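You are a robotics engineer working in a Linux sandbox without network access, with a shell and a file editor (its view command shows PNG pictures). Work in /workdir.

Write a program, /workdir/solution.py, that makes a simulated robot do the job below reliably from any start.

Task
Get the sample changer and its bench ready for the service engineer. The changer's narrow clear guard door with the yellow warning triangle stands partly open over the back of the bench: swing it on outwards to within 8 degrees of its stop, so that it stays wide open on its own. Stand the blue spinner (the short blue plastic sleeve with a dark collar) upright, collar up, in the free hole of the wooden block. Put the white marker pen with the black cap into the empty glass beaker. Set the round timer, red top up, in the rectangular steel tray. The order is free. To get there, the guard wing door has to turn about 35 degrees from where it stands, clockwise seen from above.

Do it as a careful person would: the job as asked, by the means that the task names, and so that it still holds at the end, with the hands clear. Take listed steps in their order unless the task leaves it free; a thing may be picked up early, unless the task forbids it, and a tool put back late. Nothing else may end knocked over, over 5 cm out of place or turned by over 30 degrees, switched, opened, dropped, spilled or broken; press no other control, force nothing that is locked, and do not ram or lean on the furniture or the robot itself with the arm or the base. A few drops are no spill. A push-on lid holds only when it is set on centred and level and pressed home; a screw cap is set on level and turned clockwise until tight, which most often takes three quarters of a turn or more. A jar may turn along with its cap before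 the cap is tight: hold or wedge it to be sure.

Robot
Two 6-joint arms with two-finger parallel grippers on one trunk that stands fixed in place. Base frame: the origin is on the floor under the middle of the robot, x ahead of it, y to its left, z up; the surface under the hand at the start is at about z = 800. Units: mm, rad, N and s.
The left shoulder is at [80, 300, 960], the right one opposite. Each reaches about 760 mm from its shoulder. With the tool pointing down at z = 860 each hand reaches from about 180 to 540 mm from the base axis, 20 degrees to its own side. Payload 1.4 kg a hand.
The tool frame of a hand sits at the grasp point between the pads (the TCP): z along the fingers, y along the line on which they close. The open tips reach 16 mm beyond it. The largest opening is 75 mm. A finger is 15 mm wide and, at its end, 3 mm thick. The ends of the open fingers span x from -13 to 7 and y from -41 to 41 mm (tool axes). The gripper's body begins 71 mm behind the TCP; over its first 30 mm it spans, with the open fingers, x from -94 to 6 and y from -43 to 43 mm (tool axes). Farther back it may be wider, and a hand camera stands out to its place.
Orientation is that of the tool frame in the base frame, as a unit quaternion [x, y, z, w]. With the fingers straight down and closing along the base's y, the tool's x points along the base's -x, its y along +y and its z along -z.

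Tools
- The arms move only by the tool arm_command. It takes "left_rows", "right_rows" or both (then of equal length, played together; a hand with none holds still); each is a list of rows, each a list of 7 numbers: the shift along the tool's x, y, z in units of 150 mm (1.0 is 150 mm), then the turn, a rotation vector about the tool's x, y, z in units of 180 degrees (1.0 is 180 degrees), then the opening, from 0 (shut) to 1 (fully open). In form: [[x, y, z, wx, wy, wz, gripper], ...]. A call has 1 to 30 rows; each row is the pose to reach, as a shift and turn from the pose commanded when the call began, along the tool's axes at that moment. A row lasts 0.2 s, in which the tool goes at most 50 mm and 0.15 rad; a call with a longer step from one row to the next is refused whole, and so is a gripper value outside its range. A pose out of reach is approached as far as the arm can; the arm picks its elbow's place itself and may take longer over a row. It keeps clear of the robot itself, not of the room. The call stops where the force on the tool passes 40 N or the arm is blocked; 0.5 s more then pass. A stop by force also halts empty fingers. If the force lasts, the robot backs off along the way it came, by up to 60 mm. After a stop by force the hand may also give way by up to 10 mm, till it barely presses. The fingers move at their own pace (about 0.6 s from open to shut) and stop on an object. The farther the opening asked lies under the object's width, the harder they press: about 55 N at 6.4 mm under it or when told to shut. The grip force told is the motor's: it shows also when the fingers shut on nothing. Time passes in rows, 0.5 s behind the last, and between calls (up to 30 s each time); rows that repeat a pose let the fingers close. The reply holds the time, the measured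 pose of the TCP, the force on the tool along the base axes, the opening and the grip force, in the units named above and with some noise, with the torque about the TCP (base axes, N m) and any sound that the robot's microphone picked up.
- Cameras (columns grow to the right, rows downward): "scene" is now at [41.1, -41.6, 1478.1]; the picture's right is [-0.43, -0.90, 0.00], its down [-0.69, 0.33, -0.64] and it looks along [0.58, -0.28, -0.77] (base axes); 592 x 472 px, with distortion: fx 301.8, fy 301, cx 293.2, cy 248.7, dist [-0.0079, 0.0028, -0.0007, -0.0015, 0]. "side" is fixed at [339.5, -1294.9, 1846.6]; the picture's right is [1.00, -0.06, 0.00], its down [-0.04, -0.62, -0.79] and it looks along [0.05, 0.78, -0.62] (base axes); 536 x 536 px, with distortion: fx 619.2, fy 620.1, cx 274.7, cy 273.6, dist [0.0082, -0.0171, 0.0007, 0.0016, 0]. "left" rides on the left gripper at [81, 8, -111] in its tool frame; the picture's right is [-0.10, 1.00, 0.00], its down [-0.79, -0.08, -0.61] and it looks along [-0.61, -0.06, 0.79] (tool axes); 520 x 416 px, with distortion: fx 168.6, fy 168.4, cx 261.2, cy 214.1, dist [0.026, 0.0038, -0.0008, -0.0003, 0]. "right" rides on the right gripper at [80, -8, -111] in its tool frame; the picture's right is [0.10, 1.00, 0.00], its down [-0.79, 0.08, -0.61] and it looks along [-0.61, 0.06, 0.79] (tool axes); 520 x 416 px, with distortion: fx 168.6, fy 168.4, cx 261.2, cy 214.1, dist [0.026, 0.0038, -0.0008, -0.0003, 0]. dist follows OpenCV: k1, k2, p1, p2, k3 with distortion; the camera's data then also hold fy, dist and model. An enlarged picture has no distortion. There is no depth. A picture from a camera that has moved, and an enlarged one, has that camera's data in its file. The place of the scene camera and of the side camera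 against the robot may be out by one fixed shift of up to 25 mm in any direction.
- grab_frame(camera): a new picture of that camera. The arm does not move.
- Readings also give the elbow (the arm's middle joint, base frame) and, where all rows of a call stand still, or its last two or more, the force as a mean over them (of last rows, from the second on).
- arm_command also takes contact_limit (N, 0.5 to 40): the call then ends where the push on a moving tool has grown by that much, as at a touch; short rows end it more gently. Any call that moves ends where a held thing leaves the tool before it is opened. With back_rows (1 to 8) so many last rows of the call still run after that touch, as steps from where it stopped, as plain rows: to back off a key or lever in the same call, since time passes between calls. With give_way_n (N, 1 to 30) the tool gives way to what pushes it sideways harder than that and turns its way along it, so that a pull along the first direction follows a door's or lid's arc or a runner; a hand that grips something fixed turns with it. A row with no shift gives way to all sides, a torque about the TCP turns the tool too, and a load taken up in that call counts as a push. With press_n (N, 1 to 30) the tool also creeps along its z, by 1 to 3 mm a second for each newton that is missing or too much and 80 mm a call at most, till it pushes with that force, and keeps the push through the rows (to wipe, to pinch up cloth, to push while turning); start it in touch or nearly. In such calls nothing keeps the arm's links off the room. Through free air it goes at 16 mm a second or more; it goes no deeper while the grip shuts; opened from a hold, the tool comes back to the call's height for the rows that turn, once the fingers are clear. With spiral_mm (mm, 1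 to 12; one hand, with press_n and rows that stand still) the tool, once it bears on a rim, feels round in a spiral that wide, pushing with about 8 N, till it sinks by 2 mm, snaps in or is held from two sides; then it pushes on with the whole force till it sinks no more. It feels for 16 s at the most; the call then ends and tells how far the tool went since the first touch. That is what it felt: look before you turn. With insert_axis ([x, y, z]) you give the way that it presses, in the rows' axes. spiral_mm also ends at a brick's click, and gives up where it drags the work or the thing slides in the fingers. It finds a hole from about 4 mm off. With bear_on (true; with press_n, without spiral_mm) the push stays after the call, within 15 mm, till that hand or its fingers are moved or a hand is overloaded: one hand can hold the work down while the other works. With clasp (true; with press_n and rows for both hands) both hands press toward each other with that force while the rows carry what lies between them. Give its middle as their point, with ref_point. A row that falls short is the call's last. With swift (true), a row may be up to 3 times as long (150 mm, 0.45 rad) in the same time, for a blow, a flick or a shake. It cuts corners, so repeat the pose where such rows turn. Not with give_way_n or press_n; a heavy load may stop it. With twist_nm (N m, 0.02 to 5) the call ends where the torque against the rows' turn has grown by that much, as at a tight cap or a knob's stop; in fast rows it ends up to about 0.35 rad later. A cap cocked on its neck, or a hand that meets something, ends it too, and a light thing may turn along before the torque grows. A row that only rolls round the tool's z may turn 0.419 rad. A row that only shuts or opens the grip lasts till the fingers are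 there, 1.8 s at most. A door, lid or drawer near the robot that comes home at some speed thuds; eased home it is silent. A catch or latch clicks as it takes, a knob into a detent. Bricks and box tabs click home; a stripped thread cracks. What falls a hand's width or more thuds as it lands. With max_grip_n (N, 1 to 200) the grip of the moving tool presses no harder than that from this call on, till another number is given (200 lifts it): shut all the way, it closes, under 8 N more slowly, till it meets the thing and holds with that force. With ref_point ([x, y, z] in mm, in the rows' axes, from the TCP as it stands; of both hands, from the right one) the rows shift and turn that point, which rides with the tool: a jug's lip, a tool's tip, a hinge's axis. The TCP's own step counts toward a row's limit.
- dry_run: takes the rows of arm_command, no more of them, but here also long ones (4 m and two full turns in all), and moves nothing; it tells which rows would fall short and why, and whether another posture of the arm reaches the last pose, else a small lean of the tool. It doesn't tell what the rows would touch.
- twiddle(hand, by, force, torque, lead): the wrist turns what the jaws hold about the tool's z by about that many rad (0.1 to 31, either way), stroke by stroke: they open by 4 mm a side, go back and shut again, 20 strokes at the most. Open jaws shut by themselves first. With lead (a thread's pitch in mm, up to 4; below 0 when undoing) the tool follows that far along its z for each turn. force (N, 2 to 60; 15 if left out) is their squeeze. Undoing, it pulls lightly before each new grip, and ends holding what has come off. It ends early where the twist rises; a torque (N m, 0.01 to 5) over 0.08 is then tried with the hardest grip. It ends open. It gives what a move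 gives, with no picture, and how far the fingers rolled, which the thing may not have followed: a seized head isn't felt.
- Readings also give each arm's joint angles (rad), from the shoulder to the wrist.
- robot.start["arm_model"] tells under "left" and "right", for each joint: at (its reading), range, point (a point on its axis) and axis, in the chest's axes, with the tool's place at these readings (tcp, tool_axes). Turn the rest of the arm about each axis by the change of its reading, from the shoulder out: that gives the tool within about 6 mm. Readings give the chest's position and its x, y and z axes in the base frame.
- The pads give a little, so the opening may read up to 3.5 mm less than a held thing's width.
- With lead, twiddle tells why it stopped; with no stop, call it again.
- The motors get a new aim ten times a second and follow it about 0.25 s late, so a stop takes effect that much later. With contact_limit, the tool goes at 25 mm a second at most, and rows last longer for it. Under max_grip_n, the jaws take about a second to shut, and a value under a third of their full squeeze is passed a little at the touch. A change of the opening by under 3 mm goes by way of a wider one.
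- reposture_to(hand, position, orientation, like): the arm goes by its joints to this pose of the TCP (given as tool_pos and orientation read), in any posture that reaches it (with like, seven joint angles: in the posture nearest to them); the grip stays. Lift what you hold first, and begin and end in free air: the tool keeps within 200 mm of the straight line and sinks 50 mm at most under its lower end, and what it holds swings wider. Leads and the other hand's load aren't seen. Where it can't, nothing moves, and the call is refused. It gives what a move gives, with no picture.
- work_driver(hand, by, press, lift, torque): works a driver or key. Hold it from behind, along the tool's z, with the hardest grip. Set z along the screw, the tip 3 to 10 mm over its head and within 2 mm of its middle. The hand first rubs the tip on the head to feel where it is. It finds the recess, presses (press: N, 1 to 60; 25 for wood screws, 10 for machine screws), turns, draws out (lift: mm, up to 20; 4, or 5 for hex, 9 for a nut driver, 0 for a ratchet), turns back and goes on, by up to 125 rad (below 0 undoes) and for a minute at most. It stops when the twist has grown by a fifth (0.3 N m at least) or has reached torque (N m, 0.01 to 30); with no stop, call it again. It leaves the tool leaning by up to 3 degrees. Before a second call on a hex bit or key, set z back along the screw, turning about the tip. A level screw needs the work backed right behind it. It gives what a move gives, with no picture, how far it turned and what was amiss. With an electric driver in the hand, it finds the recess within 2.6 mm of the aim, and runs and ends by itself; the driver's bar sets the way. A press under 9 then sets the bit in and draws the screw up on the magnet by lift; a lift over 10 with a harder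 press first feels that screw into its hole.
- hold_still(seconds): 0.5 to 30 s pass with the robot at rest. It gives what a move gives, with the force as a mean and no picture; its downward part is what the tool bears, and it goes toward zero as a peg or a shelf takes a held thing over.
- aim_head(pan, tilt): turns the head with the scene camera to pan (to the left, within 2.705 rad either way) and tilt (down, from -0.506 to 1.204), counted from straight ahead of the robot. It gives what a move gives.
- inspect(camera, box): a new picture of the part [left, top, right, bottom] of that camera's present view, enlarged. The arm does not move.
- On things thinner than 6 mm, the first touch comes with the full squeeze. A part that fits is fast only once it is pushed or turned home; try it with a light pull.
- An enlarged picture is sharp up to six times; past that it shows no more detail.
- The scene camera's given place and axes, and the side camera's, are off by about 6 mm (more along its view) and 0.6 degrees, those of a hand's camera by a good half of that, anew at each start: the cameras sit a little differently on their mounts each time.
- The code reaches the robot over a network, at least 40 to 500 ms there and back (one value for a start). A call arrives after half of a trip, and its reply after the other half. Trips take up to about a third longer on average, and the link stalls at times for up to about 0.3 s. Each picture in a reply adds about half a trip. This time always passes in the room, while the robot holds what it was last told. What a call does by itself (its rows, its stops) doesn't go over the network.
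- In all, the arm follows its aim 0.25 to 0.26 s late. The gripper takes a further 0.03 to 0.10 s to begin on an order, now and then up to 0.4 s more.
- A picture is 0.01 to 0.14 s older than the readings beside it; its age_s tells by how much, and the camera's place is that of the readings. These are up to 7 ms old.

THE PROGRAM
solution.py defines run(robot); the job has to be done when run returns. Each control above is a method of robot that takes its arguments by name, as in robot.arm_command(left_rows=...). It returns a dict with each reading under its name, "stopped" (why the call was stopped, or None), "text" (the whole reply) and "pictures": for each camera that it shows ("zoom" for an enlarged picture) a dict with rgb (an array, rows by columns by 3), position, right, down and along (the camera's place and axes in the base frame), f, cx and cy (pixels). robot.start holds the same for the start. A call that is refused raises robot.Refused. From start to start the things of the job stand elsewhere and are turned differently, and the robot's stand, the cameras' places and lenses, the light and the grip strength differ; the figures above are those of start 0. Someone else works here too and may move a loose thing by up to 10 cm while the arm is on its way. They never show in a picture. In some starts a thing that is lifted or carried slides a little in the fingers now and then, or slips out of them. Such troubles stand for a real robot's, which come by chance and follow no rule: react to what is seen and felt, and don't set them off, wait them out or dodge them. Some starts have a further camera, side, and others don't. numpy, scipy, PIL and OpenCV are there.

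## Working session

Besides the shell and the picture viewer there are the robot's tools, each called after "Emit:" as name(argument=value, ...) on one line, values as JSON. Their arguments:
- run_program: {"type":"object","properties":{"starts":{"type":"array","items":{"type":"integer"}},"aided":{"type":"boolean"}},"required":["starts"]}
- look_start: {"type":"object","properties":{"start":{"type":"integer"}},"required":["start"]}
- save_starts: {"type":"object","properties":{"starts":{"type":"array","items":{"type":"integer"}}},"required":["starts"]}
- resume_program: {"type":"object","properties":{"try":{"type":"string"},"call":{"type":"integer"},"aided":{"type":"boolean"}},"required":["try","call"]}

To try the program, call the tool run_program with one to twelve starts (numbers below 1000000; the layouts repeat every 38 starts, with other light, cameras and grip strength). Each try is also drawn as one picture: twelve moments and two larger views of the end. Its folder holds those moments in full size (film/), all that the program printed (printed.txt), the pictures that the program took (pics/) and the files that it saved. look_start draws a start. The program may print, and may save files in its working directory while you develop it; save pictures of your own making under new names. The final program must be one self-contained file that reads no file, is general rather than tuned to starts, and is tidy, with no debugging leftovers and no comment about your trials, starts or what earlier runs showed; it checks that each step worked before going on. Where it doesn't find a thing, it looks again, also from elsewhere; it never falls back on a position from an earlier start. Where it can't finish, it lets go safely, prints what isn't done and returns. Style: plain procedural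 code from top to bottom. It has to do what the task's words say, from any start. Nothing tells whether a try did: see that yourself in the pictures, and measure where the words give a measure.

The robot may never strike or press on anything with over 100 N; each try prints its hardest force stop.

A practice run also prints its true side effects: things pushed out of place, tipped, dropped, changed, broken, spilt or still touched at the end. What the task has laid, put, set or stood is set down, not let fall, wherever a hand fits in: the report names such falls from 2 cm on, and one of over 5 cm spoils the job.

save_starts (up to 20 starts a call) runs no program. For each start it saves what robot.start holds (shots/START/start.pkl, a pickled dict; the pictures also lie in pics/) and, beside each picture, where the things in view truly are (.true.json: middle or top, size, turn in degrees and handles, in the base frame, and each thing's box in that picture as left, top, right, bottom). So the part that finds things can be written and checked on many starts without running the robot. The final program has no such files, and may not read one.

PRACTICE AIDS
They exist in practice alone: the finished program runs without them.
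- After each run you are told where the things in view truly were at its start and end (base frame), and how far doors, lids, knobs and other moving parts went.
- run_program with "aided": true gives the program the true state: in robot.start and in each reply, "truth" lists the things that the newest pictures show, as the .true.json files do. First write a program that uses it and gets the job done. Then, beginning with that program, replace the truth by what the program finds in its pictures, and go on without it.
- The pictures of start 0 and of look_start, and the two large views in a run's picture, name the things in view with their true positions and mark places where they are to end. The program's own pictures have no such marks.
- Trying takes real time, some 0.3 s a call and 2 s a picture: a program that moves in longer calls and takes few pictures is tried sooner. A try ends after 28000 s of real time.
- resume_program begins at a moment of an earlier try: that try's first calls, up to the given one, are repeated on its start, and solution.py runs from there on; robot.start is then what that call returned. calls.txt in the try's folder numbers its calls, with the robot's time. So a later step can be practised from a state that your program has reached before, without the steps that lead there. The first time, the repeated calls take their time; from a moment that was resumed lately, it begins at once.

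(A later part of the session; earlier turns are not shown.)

Emit:
run_program(starts=[1050,1051,1052,1053,1054,1055,1056,1057,1058,1059,1060,1061], aided=false)

```text
start 1050: the program ran to its end; ended at 347 s after 247 calls; force stops 0; side effects: none; picture: runs/039_start1050/film.png
truly, at the start (base frame, mm): guard wing door middle [811.0, -108.0, 1194.0], turned to 65.0 degrees (shut 0.0, open 100.0); spare spinner middle [363.0, -49.0, 811.0], turned -90.0 degrees; free spinner block hole top [570.0, -140.0, 806.0], turned -90.0 degrees; marker pen middle [320.0, 70.0, 809.0], turned -90.0 degrees; lab beaker middle [470.0, -14.0, 847.0], turned 67.0 degrees; kitchen timer middle [370.0, -203.0, 817.0], turned -23.0 degrees; parts tray middle [347.0, -473.0, 812.0], turned 46.0 degrees; dial middle [370.0, -203.0, 848.0], turned to 0.0 degrees (shut 0.0, open 355.0); filled blue-capped tube middle [555.0, 294.0, 895.0], turned -90.0 degrees; filled red-capped tube middle [555.0, 326.0, 895.0], turned -90.0 degrees; filled green-capped tube middle [555.0, 262.0, 895.0], turned -90.0 degrees; filled yellow-capped tube middle [555.0, 230.0, 895.0], turned -90.0 degrees; tube rack middle [555.0, 230.0, 835.0], turned -90.0 degrees; tube cap middle [555.0, 294.0, 982.0], turned -90.0 degrees; empty white-capped tube middle [555.0, 198.0, 895.0], turned -90.0 degrees; depth gauge middle [580.0, -260.0, 865.0], turned -90.0 degrees
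truly, at the end (base frame, mm): guard wing door middle [759.0, -57.0, 1194.0], turned to 100.0 degrees (shut 0.0, open 100.0); spare spinner middle [575.0, -139.0, 843.0], turned 128.0 degrees; free spinner block hole top [576.0, -139.0, 806.0], turned -88.0 degrees; marker pen middle [490.0, -24.0, 870.0], turned -27.0 degrees; lab beaker middle [479.0, -20.0, 847.0], turned 67.0 degrees; kitchen timer middle [349.0, -477.0, 821.0], turned -22.0 degrees; parts tray middle [347.0, -473.0, 812.0], turned 46.0 degrees; dial middle [349.0, -477.0, 852.0], turned to 0.0 degrees (shut 0.0, open 355.0)
truly, parts that move: guard wing door turns from 0 (shut) to 100 (open) degrees: 65 at the start, 65 to 100 on the way, 100 at the end; dial turns from 0 (shut) to 355 (open) degrees: 0 at the start, 0 to 0 on the way, 0 at the end; top bench drawer slides from 0 (shut) to 380 (open) mm: 0 at the start, 0 to 0 on the way, 0 at the end; mixer switch turns from -12 (shut) to 12 (open) degrees: -12 at the start, -12 to -12 on the way, -12 at the end; rubber mixer cup slides from 0 (shut) to 4 (open) mm: -0 at the start, -0 to -0 on the way, -0 at the end
All done.

start 1051: the program ran to its end; ended at 372 s after 237 calls; force stops 0; side effects: none; picture: runs/039_start1051/film.png
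truly, at the start (base frame, mm): guard wing door middle [811.0, -158.0, 1194.0], turned to 65.0 degrees (shut 0.0, open 100.0); spare spinner middle [363.0, -99.0, 811.0], turned -90.0 degrees; free spinner block hole top [570.0, -190.0, 806.0], turned -90.0 degrees; marker pen middle [320.0, 20.0, 809.0], turned -90.0 degrees; lab beaker middle [445.0, 63.0, 847.0], turned -43.0 degrees; kitchen timer middle [294.0, -180.0, 817.0], turned -162.0 degrees; parts tray middle [406.0, -542.0, 812.0], turned 89.0 degrees; dial middle [294.0, -180.0, 848.0], turned to 0.0 degrees (shut 0.0, open 355.0); filled red-capped tube middle [555.0, 276.0, 895.0], turned -90.0 degrees; filled blue-capped tube middle [555.0, 244.0, 895.0], turned -90.0 degrees; filled green-capped tube middle [555.0, 212.0, 895.0], turned -90.0 degrees; depth gauge middle [580.0, -310.0, 865.0], turned -90.0 degrees; tube cap middle [555.0, 276.0, 982.0], turned -90.0 degrees; tube cap middle [555.0, 244.0, 982.0], turned -90.0 degrees; filled yellow-capped tube middle [555.0, 180.0, 895.0], turned -90.0 degrees; tube cap middle [555.0, 212.0, 982.0], turned -90.0 degrees
truly, at the end (base frame, mm): guard wing door middle [759.0, -107.0, 1194.0], turned to 100.0 degrees (shut 0.0, open 100.0); spare spinner middle [575.0, -189.0, 843.0], turned 141.0 degrees; free spinner block hole top [575.0, -189.0, 806.0], turned -89.0 degrees; marker pen middle [458.0, 74.0, 869.0], turned 44.0 degrees; lab beaker middle [448.0, 66.0, 847.0], turned -43.0 degrees; kitchen timer middle [402.0, -545.0, 821.0], turned 123.0 degrees; parts tray middle [406.0, -542.0, 812.0], turned 89.0 degrees; dial middle [402.0, -545.0, 852.0], turned to 0.0 degrees (shut 0.0, open 355.0)
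truly, parts that move: guard wing door turns from 0 (shut) to 100 (open) degrees: 65 at the start, 65 to 100 on the way, 100 at the end; dial turns from 0 (shut) to 355 (open) degrees: 0 at the start, 0 to 0 on the way, 0 at the end; top bench drawer slides from 0 (shut) to 380 (open) mm: 0 at the start, 0 to 0 on the way, 0 at the end
All done.

start 1052: the program ran to its end; ended at 339 s after 225 calls; force stops 0; side effects: none; picture: runs/039_start1052/film.png
truly, at the start (base frame, mm): guard wing door middle [761.0, 92.0, 1194.0], turned to 65.0 degrees (shut 0.0, open 100.0); spare spinner middle [313.0, 151.0, 811.0], turned -90.0 degrees; free spinner block hole top [520.0, 60.0, 806.0], turned -90.0 degrees; marker pen middle [270.0, 270.0, 809.0], turned -90.0 degrees; lab beaker middle [412.0, 276.0, 847.0], turned 19.0 degrees; kitchen timer middle [350.0, 55.0, 817.0], turned 102.0 degrees; parts tray middle [322.0, -223.0, 812.0], turned -110.0 degrees; empty blue-capped tube middle [505.0, 366.0, 895.0], turned -90.0 degrees; bare spinner middle [520.0, 240.0, 843.0], turned -90.0 degrees; vial cap middle [535.0, -278.0, 861.0], turned -90.0 degrees; empty white-capped tube middle [505.0, 398.0, 895.0], turned -90.0 degrees; sample vial middle [535.0, -278.0, 834.0], turned -90.0 degrees; vial cap middle [535.0, -232.0, 861.0], turned -90.0 degrees; tube cap middle [505.0, 366.0, 982.0], turned -90.0 degrees; sample vial middle [535.0, -232.0, 834.0], turned -90.0 degrees; bare spinner middle [520.0, 195.0, 843.0], turned -71.0 degrees
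truly, at the end (base frame, mm): guard wing door middle [709.0, 143.0, 1194.0], turned to 100.0 degrees (shut 0.0, open 100.0); spare spinner middle [520.0, 61.0, 843.0], turned 129.0 degrees; free spinner block hole top [521.0, 60.0, 806.0], turned -90.0 degrees; marker pen middle [401.0, 373.0, 870.0], turned 64.0 degrees; lab beaker middle [392.0, 363.0, 847.0], turned 22.0 degrees; kitchen timer middle [321.0, -219.0, 821.0], turned 5.0 degrees; parts tray middle [322.0, -223.0, 812.0], turned -110.0 degrees
truly, parts that move: guard wing door turns from 0 (shut) to 100 (open) degrees: 65 at the start, 65 to 100 on the way, 100 at the end; dial turns from 0 (shut) to 355 (open) degrees: 0 at the start, 0 to 0 on the way, 0 at the end; top bench drawer slides from 0 (shut) to 380 (open) mm: 0 at the start, 0 to 0 on the way, 0 at the end; rubber mixer cup slides from 0 (shut) to 4 (open) mm: -0 at the start, -0 to -0 on the way, -0 at the end; mixer switch turns from -12 (shut) to 12 (open) degrees: -12 at the start, -12 to -12 on the way, -12 at the end; lock key slides from 0 (shut) to 3 (open) mm: -0 at the start, -0 to -0 on the way, -0 at the end; console power switch turns from -12 (shut) to 12 (open) degrees: 12 at the start, 12 to 12 on the way, 12 at the end; tune key slides from 0 (shut) to 3 (open) mm: -0 at the start, -0 to -0 on the way, -0 at the end
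All done.

start 1053: the program ran to its end; ended at 306 s after 209 calls; force stops 0; side effects: none; picture: runs/039_start1053/film.png
truly, at the start (base frame, mm): guard wing door middle [761.0, 92.0, 1194.0], turned to 65.0 degrees (shut 0.0, open 100.0); spare spinner middle [313.0, 151.0, 811.0], turned -90.0 degrees; free spinner block hole top [520.0, 60.0, 806.0], turned -90.0 degrees; marker pen middle [270.0, 270.0, 809.0], turned -90.0 degrees; lab beaker middle [416.0, 184.0, 847.0], turned 175.0 degrees; kitchen timer middle [385.0, 11.0, 817.0], turned -144.0 degrees; parts tray middle [375.0, -223.0, 812.0], turned -22.0 degrees; empty blue-capped tube middle [505.0, 366.0, 895.0], turned -90.0 degrees; vial cap middle [535.0, -278.0, 861.0], turned -90.0 degrees; bare spinner middle [520.0, 240.0, 843.0], turned -90.0 degrees; empty white-capped tube middle [505.0, 398.0, 895.0], turned -90.0 degrees; sample vial middle [535.0, -278.0, 834.0], turned -90.0 degrees; vial cap middle [535.0, -232.0, 861.0], turned -90.0 degrees; tube cap middle [505.0, 366.0, 982.0], turned -90.0 degrees; sample vial middle [535.0, -232.0, 834.0], turned -90.0 degrees; filled yellow-capped tube middle [505.0, 430.0, 895.0], turned -90.0 degrees
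truly, at the end (base frame, mm): guard wing door middle [709.0, 143.0, 1194.0], turned to 100.0 degrees (shut 0.0, open 100.0); spare spinner middle [523.0, 63.0, 843.0], turned 142.0 degrees; free spinner block hole top [523.0, 62.0, 806.0], turned -89.0 degrees; marker pen middle [430.0, 185.0, 870.0], turned 21.0 degrees; lab beaker middle [417.0, 184.0, 847.0], turned 175.0 degrees; kitchen timer middle [381.0, -226.0, 821.0], turned -122.0 degrees; parts tray middle [375.0, -223.0, 812.0], turned -22.0 degrees
truly, parts that move: guard wing door turns from 0 (shut) to 100 (open) degrees: 65 at the start, 65 to 100 on the way, 100 at the end; dial turns from 0 (shut) to 355 (open) degrees: 0 at the start, 0 to 0 on the way, 0 at the end; mixer switch turns from -12 (shut) to 12 (open) degrees: -12 at the start, -12 to -12 on the way, -12 at the end; top bench drawer slides from 0 (shut) to 380 (open) mm: 0 at the start, 0 to 0 on the way, 0 at the end; rubber mixer cup slides from 0 (shut) to 4 (open) mm: -0 at the start, -0 to -0 on the way, -0 at the end; lock key slides from 0 (shut) to 3 (open) mm: -0 at the start, -0 to -0 on the way, -0 at the end; console power switch turns from -12 (shut) to 12 (open) degrees: 12 at the start, 12 to 12 on the way, 12 at the end; tune key slides from 0 (shut) to 3 (open) mm: -0 at the start, -0 to -0 on the way, -0 at the end
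All done.

start 1054: the program ran to its end; ended at 912 s after 752 calls; force stops 0; side effects: none; picture: runs/039_start1054/film.png
truly, at the start (base frame, mm): guard wing door middle [761.0, -8.0, 1194.0], turned to 65.0 degrees (shut 0.0, open 100.0); spare spinner middle [313.0, 51.0, 811.0], turned -90.0 degrees; free spinner block hole top [520.0, -40.0, 806.0], turned -90.0 degrees; marker pen middle [270.0, 170.0, 809.0], turned -90.0 degrees; lab beaker middle [394.0, 305.0, 847.0], turned 23.0 degrees; kitchen timer middle [374.0, -153.0, 817.0], turned -92.0 degrees; parts tray middle [280.0, -340.0, 812.0], turned 35.0 degrees; dial middle [374.0, -153.0, 848.0], turned to 0.0 degrees (shut 0.0, open 355.0); filled yellow-capped tube middle [505.0, 330.0, 895.0], turned -90.0 degrees; empty white-capped tube middle [505.0, 298.0, 895.0], turned -90.0 degrees; filled green-capped tube middle [505.0, 362.0, 895.0], turned -90.0 degrees; empty blue-capped tube middle [505.0, 266.0, 895.0], turned -90.0 degrees; tube rack middle [505.0, 330.0, 835.0], turned -90.0 degrees; filled blue-capped tube middle [505.0, 394.0, 895.0], turned -90.0 degrees; filled red-capped tube middle [505.0, 426.0, 895.0], turned -90.0 degrees; top bench drawer middle [391.0, 240.0, 648.0], slid to 0.0 (shut 0.0, open 380.0)
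truly, at the end (base frame, mm): guard wing door middle [709.0, 43.0, 1194.0], turned to 100.0 degrees (shut 0.0, open 100.0); spare spinner middle [520.0, -40.0, 843.0], turned -53.0 degrees; free spinner block hole top [520.0, -41.0, 806.0], turned -90.0 degrees; marker pen middle [366.0, 383.0, 870.0], turned 39.0 degrees; lab beaker middle [357.0, 374.0, 847.0], turned 23.0 degrees; kitchen timer middle [292.0, -339.0, 821.0], turned -160.0 degrees; parts tray middle [280.0, -340.0, 812.0], turned 35.0 degrees; dial middle [292.0, -339.0, 852.0], turned to -0.0 degrees (shut 0.0, open 355.0)
truly, parts that move: guard wing door turns from 0 (shut) to 100 (open) degrees: 65 at the start, 65 to 100 on the way, 100 at the end; dial turns from 0 (shut) to 355 (open) degrees: 0 at the start, 0 to 0 on the way, -0 at the end; top bench drawer slides from 0 (shut) to 380 (open) mm: 0 at the start, 0 to 0 on the way, 0 at the end; rubber mixer cup slides from 0 (shut) to 4 (open) mm: -0 at the start, -0 to -0 on the way, -0 at the end; mixer switch turns from -12 (shut) to 12 (open) degrees: -12 at the start, -12 to -12 on the way, -12 at the end
spinner: the block is not where it was seen
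spinner: the block is not where it was seen
spinner: it slipped from the fingers
spinner: no clear way
spinner: no clear way
spinner: no clear way
pen: it slipped from the fingers
spinner: no clear way
spinner: no clear way
pen: it slipped from the fingers
spinner: no clear way
spinner: the block is not where it was seen
spinner: the block is not where it was seen
spinner: the block is not where it was seen
spinner: the block is not where it was seen
All done.

start 1055: the program ran to its end; ended at 385 s after 287 calls; force stops 0; side effects: none; picture: runs/039_start1055/film.png
truly, at the start (base frame, mm): guard wing door middle [811.0, -158.0, 1194.0], turned to 65.0 degrees (shut 0.0, open 100.0); spare spinner middle [363.0, -99.0, 811.0], turned -90.0 degrees; free spinner block hole top [570.0, -190.0, 806.0], turned -90.0 degrees; marker pen middle [320.0, 20.0, 809.0], turned -90.0 degrees; lab beaker middle [419.0, 124.0, 847.0], turned -136.0 degrees; kitchen timer middle [403.0, -219.0, 817.0], turned -12.0 degrees; parts tray middle [336.0, -424.0, 812.0], turned -54.0 degrees; dial middle [403.0, -219.0, 848.0], turned to 0.0 degrees (shut 0.0, open 355.0); filled red-capped tube middle [555.0, 276.0, 895.0], turned -90.0 degrees; filled blue-capped tube middle [555.0, 244.0, 895.0], turned -90.0 degrees; filled green-capped tube middle [555.0, 212.0, 895.0], turned -90.0 degrees; depth gauge middle [580.0, -310.0, 865.0], turned -90.0 degrees; tube cap middle [555.0, 276.0, 982.0], turned -90.0 degrees; tube cap middle [555.0, 244.0, 982.0], turned -90.0 degrees; filled yellow-capped tube middle [555.0, 180.0, 895.0], turned -90.0 degrees; tube rack middle [555.0, 180.0, 835.0], turned -90.0 degrees
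truly, at the end (base frame, mm): guard wing door middle [759.0, -107.0, 1194.0], turned to 100.0 degrees (shut 0.0, open 100.0); spare spinner middle [573.0, -191.0, 843.0], turned 140.0 degrees; free spinner block hole top [573.0, -190.0, 806.0], turned -89.0 degrees; marker pen middle [431.0, 132.0, 870.0], turned 43.0 degrees; lab beaker middle [421.0, 124.0, 847.0], turned -136.0 degrees; kitchen timer middle [341.0, -423.0, 821.0], turned 70.0 degrees; parts tray middle [336.0, -424.0, 812.0], turned -54.0 degrees; dial middle [341.0, -423.0, 852.0], turned to 0.0 degrees (shut 0.0, open 355.0)
truly, parts that move: guard wing door turns from 0 (shut) to 100 (open) degrees: 65 at the start, 65 to 100 on the way, 100 at the end; dial turns from 0 (shut) to 355 (open) degrees: 0 at the start, 0 to 0 on the way, 0 at the end; top bench drawer slides from 0 (shut) to 380 (open) mm: 0 at the start, 0 to 0 on the way, 0 at the end
All done.

start 1056: the program ran to its end; ended at 398 s after 270 calls; force stops 0; side effects: none; picture: runs/039_start1056/film.png
truly, at the start (base frame, mm): guard wing door middle [761.0, -108.0, 1194.0], turned to 65.0 degrees (shut 0.0, open 100.0); spare spinner middle [313.0, -49.0, 811.0], turned -90.0 degrees; free spinner block hole top [520.0, -140.0, 806.0], turned -90.0 degrees; marker pen middle [270.0, 70.0, 809.0], turned -90.0 degrees; lab beaker middle [399.0, 68.0, 847.0], turned -152.0 degrees; kitchen timer middle [391.0, -132.0, 817.0], turned 53.0 degrees; parts tray middle [332.0, -386.0, 812.0], turned 58.0 degrees; filled blue-capped tube middle [505.0, 294.0, 895.0], turned -90.0 degrees; filled green-capped tube middle [505.0, 262.0, 895.0], turned -90.0 degrees; filled yellow-capped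 tube middle [505.0, 230.0, 895.0], turned -90.0 degrees; tube rack middle [505.0, 230.0, 835.0], turned -90.0 degrees; depth gauge middle [530.0, -260.0, 865.0], turned -90.0 degrees; empty white-capped tube middle [505.0, 198.0, 895.0], turned -90.0 degrees; tube cap middle [505.0, 262.0, 982.0], turned -90.0 degrees; tube cap middle [505.0, 230.0, 982.0], turned -90.0 degrees; vial cap middle [535.0, -386.0, 861.0], turned -90.0 degrees
truly, at the end (base frame, mm): guard wing door middle [709.0, -57.0, 1194.0], turned to 100.0 degrees (shut 0.0, open 100.0); spare spinner middle [523.0, -139.0, 843.0], turned 143.0 degrees; free spinner block hole top [524.0, -139.0, 806.0], turned -89.0 degrees; marker pen middle [403.0, 85.0, 870.0], turned 74.0 degrees; lab beaker middle [404.0, 73.0, 847.0], turned -152.0 degrees; kitchen timer middle [338.0, -385.0, 821.0], turned -1.0 degrees; parts tray middle [332.0, -386.0, 812.0], turned 58.0 degrees; dial middle [338.0, -385.0, 852.0], turned to 0.1 degrees (shut 0.0, open 355.0)
truly, parts that move: guard wing door turns from 0 (shut) to 100 (open) degrees: 65 at the start, 65 to 100 on the way, 100 at the end; dial turns from 0 (shut) to 355 (open) degrees: 0 at the start, 0 to 0.1 on the way, 0.1 at the end; top bench drawer slides from 0 (shut) to 380 (open) mm: 0 at the start, 0 to 0 on the way, 0 at the end; mixer switch turns from -12 (shut) to 12 (open) degrees: -12 at the start, -12 to -12 on the way, -12 at the end; rubber mixer cup slides from 0 (shut) to 4 (open) mm: -0 at the start, -0 to -0 on the way, -0 at the end
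timer: it is not where it was seen
All done.

start 1057: the program ran to its end; ended at 248 s after 206 calls; force stops 0; side effects: none; picture: runs/039_start1057/film.png
truly, at the start (base frame, mm): guard wing door middle [761.0, -8.0, 1194.0], turned to 65.0 degrees (shut 0.0, open 100.0); spare spinner middle [313.0, 51.0, 811.0], turned -90.0 degrees; free spinner block hole top [520.0, -40.0, 806.0], turned -90.0 degrees; marker pen middle [270.0, 170.0, 809.0], turned -90.0 degrees; lab beaker middle [358.0, 143.0, 847.0], turned 8.0 degrees; kitchen timer middle [226.0, -182.0, 817.0], turned -166.0 degrees; parts tray middle [349.0, -407.0, 812.0], turned -102.0 degrees; empty white-capped tube middle [505.0, 298.0, 895.0], turned -90.0 degrees; filled yellow-capped tube middle [505.0, 330.0, 895.0], turned -90.0 degrees; empty blue-capped tube middle [505.0, 266.0, 895.0], turned -90.0 degrees; tube rack middle [505.0, 330.0, 835.0], turned -90.0 degrees; filled green-capped tube middle [505.0, 362.0, 895.0], turned -90.0 degrees; vial cap middle [535.0, -286.0, 861.0], turned -90.0 degrees; filled blue-capped tube middle [505.0, 394.0, 895.0], turned -90.0 degrees; vial cap middle [535.0, -332.0, 861.0], turned -90.0 degrees; tube cap middle [505.0, 298.0, 982.0], turned -90.0 degrees
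truly, at the end (base frame, mm): guard wing door middle [709.0, 43.0, 1194.0], turned to 100.0 degrees (shut 0.0, open 100.0); spare spinner middle [524.0, -39.0, 843.0], turned 143.0 degrees; free spinner block hole top [524.0, -39.0, 806.0], turned -89.0 degrees; marker pen middle [375.0, 147.0, 871.0], turned 19.0 degrees; lab beaker middle [360.0, 142.0, 847.0], turned 8.0 degrees; kitchen timer middle [342.0, -409.0, 821.0], turned -132.0 degrees; parts tray middle [349.0, -407.0, 812.0], turned -101.0 degrees; dial middle [342.0, -409.0, 852.0], turned to 0.0 degrees (shut 0.0, open 355.0)
truly, parts that move: guard wing door turns from 0 (shut) to 100 (open) degrees: 65 at the start, 65 to 100 on the way, 100 at the end; dial turns from 0 (shut) to 355 (open) degrees: 0 at the start, 0 to 0 on the way, 0 at the end; top bench drawer slides from 0 (shut) to 380 (open) mm: 0 at the start, 0 to 0 on the way, 0 at the end; mixer switch turns from -12 (shut) to 12 (open) degrees: -12 at the start, -12 to -12 on the way, -12 at the end; rubber mixer cup slides from 0 (shut) to 4 (open) mm: -0 at the start, -0 to -0 on the way, -0 at the end
All done.

start 1058: the program ran to its end; ended at 507 s after 359 calls; force stops 0; side effects: none; picture: runs/039_start1058/film.png
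truly, at the start (base frame, mm): guard wing door middle [811.0, -158.0, 1194.0], turned to 65.0 degrees (shut 0.0, open 100.0); spare spinner middle [363.0, -99.0, 811.0], turned -90.0 degrees; free spinner block hole top [570.0, -190.0, 806.0], turned -90.0 degrees; marker pen middle [320.0, 20.0, 809.0], turned -90.0 degrees; lab beaker middle [465.0, -74.0, 847.0], turned 50.0 degrees; kitchen timer middle [386.0, -261.0, 817.0], turned 162.0 degrees; parts tray middle [366.0, -498.0, 812.0], turned -92.0 degrees; dial middle [386.0, -261.0, 848.0], turned to 0.0 degrees (shut 0.0, open 355.0); filled red-capped tube middle [555.0, 276.0, 895.0], turned -90.0 degrees; filled blue-capped tube middle [555.0, 244.0, 895.0], turned -90.0 degrees; filled green-capped tube middle [555.0, 212.0, 895.0], turned -90.0 degrees; depth gauge middle [580.0, -310.0, 865.0], turned -90.0 degrees; tube cap middle [555.0, 276.0, 982.0], turned -90.0 degrees; tube cap middle [555.0, 244.0, 982.0], turned -90.0 degrees; filled yellow-capped tube middle [555.0, 180.0, 895.0], turned -90.0 degrees; tube rack middle [555.0, 180.0, 835.0], turned -90.0 degrees
truly, at the end (base frame, mm): guard wing door middle [759.0, -107.0, 1194.0], turned to 100.0 degrees (shut 0.0, open 100.0); spare spinner middle [574.0, -188.0, 843.0], turned 145.0 degrees; free spinner block hole top [573.0, -189.0, 806.0], turned -89.0 degrees; marker pen middle [475.0, -59.0, 870.0], turned 74.0 degrees; lab beaker middle [467.0, -73.0, 847.0], turned 50.0 degrees; kitchen timer middle [370.0, -496.0, 821.0], turned -152.0 degrees; parts tray middle [366.0, -498.0, 812.0], turned -91.0 degrees; dial middle [370.0, -496.0, 852.0], turned to 0.0 degrees (shut 0.0, open 355.0)
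truly, parts that move: guard wing door turns from 0 (shut) to 100 (open) degrees: 65 at the start, 65 to 100 on the way, 100 at the end; dial turns from 0 (shut) to 355 (open) degrees: 0 at the start, 0 to 0 on the way, 0 at the end; top bench drawer slides from 0 (shut) to 380 (open) mm: 0 at the start, 0 to 0 on the way, 0 at the end
pen: it is not where it was seen
pen: it slipped from the fingers
pen: it slipped from the fingers
pen: it slipped from the fingers
All done.

start 1059: the program ran to its end; ended at 346 s after 239 calls; force stops 0; side effects: none; picture: runs/039_start1059/film.png
truly, at the start (base frame, mm): guard wing door middle [811.0, -108.0, 1194.0], turned to 65.0 degrees (shut 0.0, open 100.0); spare spinner middle [363.0, -49.0, 811.0], turned -90.0 degrees; free spinner block hole top [570.0, -140.0, 806.0], turned -90.0 degrees; marker pen middle [320.0, 70.0, 809.0], turned -90.0 degrees; lab beaker middle [466.0, 220.0, 847.0], turned -10.0 degrees; kitchen timer middle [325.0, -119.0, 817.0], turned 113.0 degrees; parts tray middle [320.0, -419.0, 812.0], turned 157.0 degrees; filled blue-capped tube middle [555.0, 294.0, 895.0], turned -90.0 degrees; filled red-capped tube middle [555.0, 326.0, 895.0], turned -90.0 degrees; filled green-capped tube middle [555.0, 262.0, 895.0], turned -90.0 degrees; filled yellow-capped tube middle [555.0, 230.0, 895.0], turned -90.0 degrees; tube rack middle [555.0, 230.0, 835.0], turned -90.0 degrees; empty white-capped tube middle [555.0, 198.0, 895.0], turned -90.0 degrees; depth gauge middle [580.0, -260.0, 865.0], turned -90.0 degrees; tube cap middle [555.0, 230.0, 982.0], turned -90.0 degrees; dial middle [325.0, -119.0, 848.0], turned to 0.0 degrees (shut 0.0, open 355.0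)
truly, at the end (base frame, mm): guard wing door middle [759.0, -57.0, 1194.0], turned to 100.0 degrees (shut 0.0, open 100.0); spare spinner middle [577.0, -139.0, 843.0], turned 139.0 degrees; free spinner block hole top [577.0, -139.0, 806.0], turned -88.0 degrees; marker pen middle [484.0, 224.0, 871.0], turned 33.0 degrees; lab beaker middle [468.0, 220.0, 847.0], turned -10.0 degrees; kitchen timer middle [327.0, -421.0, 821.0], turned -67.0 degrees; parts tray middle [320.0, -419.0, 812.0], turned 157.0 degrees; dial middle [327.0, -421.0, 852.0], turned to 0.0 degrees (shut 0.0, open 355.0)
truly, parts that move: guard wing door turns from 0 (shut) to 100 (open) degrees: 65 at the start, 65 to 100 on the way, 100 at the end; dial turns from 0 (shut) to 355 (open) degrees: 0 at the start, 0 to 0 on the way, 0 at the end; top bench drawer slides from 0 (shut) to 380 (open) mm: 0 at the start, 0 to 0 on the way, 0 at the end; mixer switch turns from -12 (shut) to 12 (open) degrees: -12 at the start, -12 to -12 on the way, -12 at the end; rubber mixer cup slides from 0 (shut) to 4 (open) mm: -0 at the start, -0 to -0 on the way, -0 at the end
All done.

start 1060: the program ran to its end; ended at 419 s after 291 calls; force stops 0; side effects: none; picture: runs/039_start1060/film.png
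truly, at the start (base frame, mm): guard wing door middle [761.0, -108.0, 1194.0], turned to 65.0 degrees (shut 0.0, open 100.0); spare spinner middle [313.0, -49.0, 811.0], turned -90.0 degrees; free spinner block hole top [520.0, -140.0, 806.0], turned -90.0 degrees; marker pen middle [270.0, 70.0, 809.0], turned -90.0 degrees; lab beaker middle [416.0, -36.0, 847.0], turned -173.0 degrees; kitchen timer middle [372.0, -210.0, 817.0], turned 57.0 degrees; parts tray middle [373.0, -452.0, 812.0], turned -92.0 degrees; dial middle [372.0, -210.0, 848.0], turned to 0.0 degrees (shut 0.0, open 355.0); filled blue-capped tube middle [505.0, 294.0, 895.0], turned -90.0 degrees; filled red-capped tube middle [505.0, 326.0, 895.0], turned -90.0 degrees; filled green-capped tube middle [505.0, 262.0, 895.0], turned -90.0 degrees; filled yellow-capped tube middle [505.0, 230.0, 895.0], turned -90.0 degrees; tube rack middle [505.0, 230.0, 835.0], turned -90.0 degrees; depth gauge middle [530.0, -260.0, 865.0], turned -90.0 degrees; tube cap middle [505.0, 294.0, 982.0], turned -90.0 degrees; empty white-capped tube middle [505.0, 198.0, 895.0], turned -90.0 degrees
truly, at the end (base frame, mm): guard wing door middle [709.0, -57.0, 1194.0], turned to 100.0 degrees (shut 0.0, open 100.0); spare spinner middle [526.0, -139.0, 843.0], turned 125.0 degrees; free spinner block hole top [526.0, -139.0, 806.0], turned -88.0 degrees; marker pen middle [434.0, -35.0, 871.0], turned -10.0 degrees; lab beaker middle [419.0, -39.0, 847.0], turned -173.0 degrees; kitchen timer middle [376.0, -454.0, 821.0], turned 5.0 degrees; parts tray middle [373.0, -452.0, 812.0], turned -91.0 degrees; dial middle [376.0, -454.0, 852.0], turned to 0.0 degrees (shut 0.0, open 355.0)
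truly, parts that move: guard wing door turns from 0 (shut) to 100 (open) degrees: 65 at the start, 65 to 100 on the way, 100 at the end; dial turns from 0 (shut) to 355 (open) degrees: 0 at the start, 0 to 0 on the way, 0 at the end; top bench drawer slides from 0 (shut) to 380 (open) mm: 0 at the start, 0 to 0 on the way, 0 at the end; mixer switch turns from -12 (shut) to 12 (open) degrees: -12 at the start, -12 to -12 on the way, -12 at the end; rubber mixer cup slides from 0 (shut) to 4 (open) mm: -0 at the start, -0 to -0 on the way, -0 at the end
timer: it is not where it was seen
pen: it slipped from the fingers
All done.

start 1061: the program ran to its end; ended at 322 s after 269 calls; force stops 0; side effects: none; picture: runs/039_start1061/film.png
truly, at the start (base frame, mm): guard wing door middle [761.0, -108.0, 1194.0], turned to 65.0 degrees (shut 0.0, open 100.0); spare spinner middle [313.0, -49.0, 811.0], turned -90.0 degrees; free spinner block hole top [520.0, -140.0, 806.0], turned -90.0 degrees; marker pen middle [270.0, 70.0, 809.0], turned -90.0 degrees; lab beaker middle [388.0, 222.0, 847.0], turned -51.0 degrees; kitchen timer middle [319.0, -142.0, 817.0], turned -156.0 degrees; parts tray middle [295.0, -424.0, 812.0], turned 107.0 degrees; depth gauge middle [530.0, -260.0, 865.0], turned -90.0 degrees; dial middle [319.0, -142.0, 848.0], turned to 0.0 degrees (shut 0.0, open 355.0); vial cap middle [535.0, -432.0, 861.0], turned -90.0 degrees; filled blue-capped tube middle [505.0, 294.0, 895.0], turned -90.0 degrees; filled red-capped tube middle [505.0, 326.0, 895.0], turned -90.0 degrees; sample vial middle [535.0, -432.0, 834.0], turned -90.0 degrees; filled green-capped tube middle [505.0, 262.0, 895.0], turned -90.0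 degrees; vial cap middle [585.0, -386.0, 861.0], turned -90.0 degrees; filled yellow-capped tube middle [505.0, 230.0, 895.0], turned -90.0 degrees
truly, at the end (base frame, mm): guard wing door middle [709.0, -57.0, 1194.0], turned to 100.0 degrees (shut 0.0, open 100.0); spare spinner middle [519.0, -139.0, 843.0], turned 145.0 degrees; free spinner block hole top [519.0, -139.0, 806.0], turned -90.0 degrees; marker pen middle [403.0, 214.0, 870.0], turned -1.0 degrees; lab beaker middle [390.0, 222.0, 847.0], turned -51.0 degrees; kitchen timer middle [292.0, -421.0, 821.0], turned -95.0 degrees; parts tray middle [295.0, -424.0, 812.0], turned 107.0 degrees; dial middle [292.0, -421.0, 852.0], turned to 0.0 degrees (shut 0.0, open 355.0)
truly, parts that move: guard wing door turns from 0 (shut) to 100 (open) degrees: 65 at the start, 65 to 100 on the way, 100 at the end; dial turns from 0 (shut) to 355 (open) degrees: 0 at the start, 0 to 0.3 on the way, 0 at the end; top bench drawer slides from 0 (shut) to 380 (open) mm: 0 at the start, 0 to 0 on the way, 0 at the end; mixer switch turns from -12 (shut) to 12 (open) degrees: -12 at the start, -12 to -12 on the way, -12 at the end; rubber mixer cup slides from 0 (shut) to 4 (open) mm: -0 at the start, -0 to -0 on the way, -0 at the end
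timer: it is not where it was seen
All done.
```

View /workdir/runs/039_start1054/film.png

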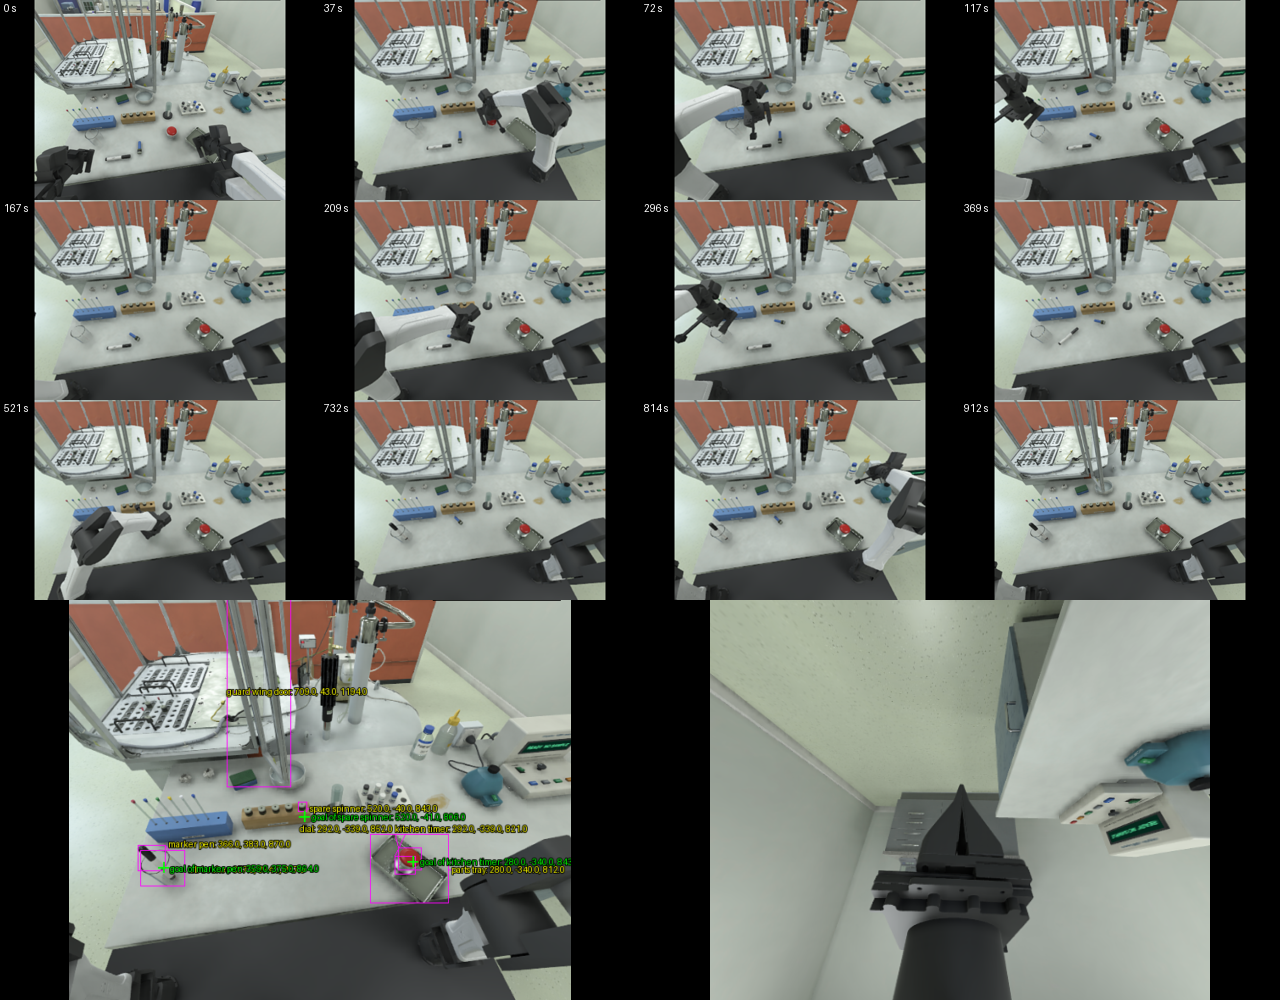

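```bash
cd /workdir; ls runs/039_start1054; ls runs/039_start1054/pics | wc -l; ls runs/039_start1054/pics | head -30; head -30 runs/039_start1054/calls.txt; cat lib.py; cat mont.py
```

```text
calls.txt
film
film.png
pics
printed.txt
solution.py
576
000_left.json
000_left.png
000_right.json
000_right.png
000_scene.json
000_scene.png
000_side.json
000_side.png
016_scene.json
016_scene.png
017_zoom.json
017_zoom.png
018_zoom.json
018_zoom.png
019_zoom.json
019_zoom.png
020_zoom.json
020_zoom.png
021_zoom.json
021_zoom.png
022_zoom.json
022_zoom.png
023_zoom.json
023_zoom.png
024_zoom.json
024_zoom.png
025_zoom.json
025_zoom.png
026_zoom.json
026_zoom.png
1 0.1 s dry_run
2 0.2 s dry_run
3 1.1 s arm_command
4 2.7 s arm_command
5 4.3 s arm_command
6 8.7 s arm_command
7 8.8 s dry_run
8 8.9 s dry_run
9 9.7 s arm_command
10 11.3 s arm_command
11 13.2 s arm_command
12 17.6 s arm_command
13 18.7 s aim_head
14 18.8 s grab_frame
15 19.0 s inspect
16 19.2 s inspect
17 19.3 s inspect
18 19.5 s inspect
19 19.8 s inspect
20 20.5 s inspect
21 20.9 s inspect
22 21.5 s inspect
23 21.9 s inspect
24 22.1 s inspect
25 22.4 s inspect
26 22.6 s inspect
27 22.8 s inspect
28 22.9 s inspect
29 23.1 s inspect
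30 23.3 s inspect
import glob,pickle,time,json,sys,os
log=lambda *a:(print('   ',*[round(x,2) if isinstance(x,float) else x for x in a]) if os.environ.get('V') else None)
for f in sorted(glob.glob('/workdir/src/[a-e]_*.py')): exec(''.join(l for l in open(f) if not l.strip().startswith('log_')))
np.set_printoptions(precision=1,suppress=True,linewidth=200)
from mont import mont
def draw(pic,shape,t,im=None,col=(0,255,0)):
    if im is None: im=pic['rgb'][:,:,::-1].copy()
    if t:
        for n,P,*_ in shape:
            P=t['p']+P@t['R'].T;P=P[(P-pic['position'])@pic['along']>15]
            if len(P)>3: cv2.polylines(im,[cv2.convexHull((np.clip(project(pic,P),-3000,3000)*16).astype(np.int32))],True,col,1,cv2.LINE_AA,4)
    return im
TRAY=[('x',np.array([[a*100,b*65,25.] for a in(-1,1) for b in(-1,1)]))]
ALL=dict({'tipped timer':TIMER},timer=TIMER,spinner=SPINNER,pen=PEN,beaker=BEAKER,tray=TRAY,block=BLOCK+HOLE)
def rundir(n): return glob.glob('/workdir/runs/%03d_*'%n)[0] if isinstance(n,int) else '/workdir/runs/%03d_start%d'%n
def load(n):
    """pictures of a run by call number"""
    d=rundir(n);out={}
    F=sorted((f for f in glob.glob(d+'/pics/*.png') if '/000_' not in f),key=lambda f:int(os.path.basename(f).split('_')[0]))
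    M=pickle.load(open(d+'/dbg.pkl','rb'))
    if len(F)!=len(M): print('count mismatch',len(F),len(M))
    for m,f in zip(M,F): out[m['call']]=dict(m,file=f)
    return out
def pic(m):
    p=json.load(open(m['file'].replace('.png','.json')))
    for k in('position','right','down','along','dist'):
        if k in p:p[k]=np.array(p[k],float)
    p['position']=p['position']+m['shift'];p['camera']=m['camera']
    p['rgb']=cv2.imread(m['file'])[:,:,::-1].copy();return p
import sys,cv2,numpy as np
def mont(files,out,cols,scale=1.0,labels=None):
    ims=[cv2.imread(f) if isinstance(f,str) else f for f in files]
    ims=[cv2.resize(i,None,fx=scale,fy=scale,interpolation=cv2.INTER_AREA if scale<1 else cv2.INTER_CUBIC) for i in ims]
    h=max(i.shape[0] for i in ims);w=max(i.shape[1] for i in ims)
    rows=(len(ims)+cols-1)//cols
    M=np.zeros((rows*h,cols*w,3),np.uint8)
    for k,i in enumerate(ims):
        i=i.copy()
        if labels: cv2.putText(i,str(labels[k]),(4,16),cv2.FONT_HERSHEY_SIMPLEX,0.55,(0,255,255),2)
        M[k//cols*h:k//cols*h+i.shape[0],k%cols*w:k%cols*w+i.shape[1]]=i
    cv2.imwrite(out,M)
if __name__=='__main__':
    mont(sys.argv[4:],sys.argv[1],int(sys.argv[2]),float(sys.argv[3]),[f.split('/')[-1][:-4] for f in sys.argv[4:]])
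```

```bash
cd /workdir; ls runs/039_start1054/pics/*_left.png runs/039_start1054/pics/*_right.png | xargs -n1 basename | tr '\n' ' '; F=$(ls runs/039_start1054/pics/*_left.png | sed -n 2,17p); python3 mont.py v/m.png 4 0.7 $F
```

```text
000_left.png 000_right.png 050_right.png 056_right.png 060_right.png 095_left.png 137_left.png 143_left.png 147_left.png 186_left.png 225_left.png 231_left.png 235_left.png 308_left.png 421_right.png 460_left.png 466_left.png 470_left.png 512_left.png 518_left.png 522_left.png 563_left.png 569_left.png 573_left.png 613_left.png 649_left.png 690_left.png 696_left.png 701_left.png 765_left.png 771_left.png 
```

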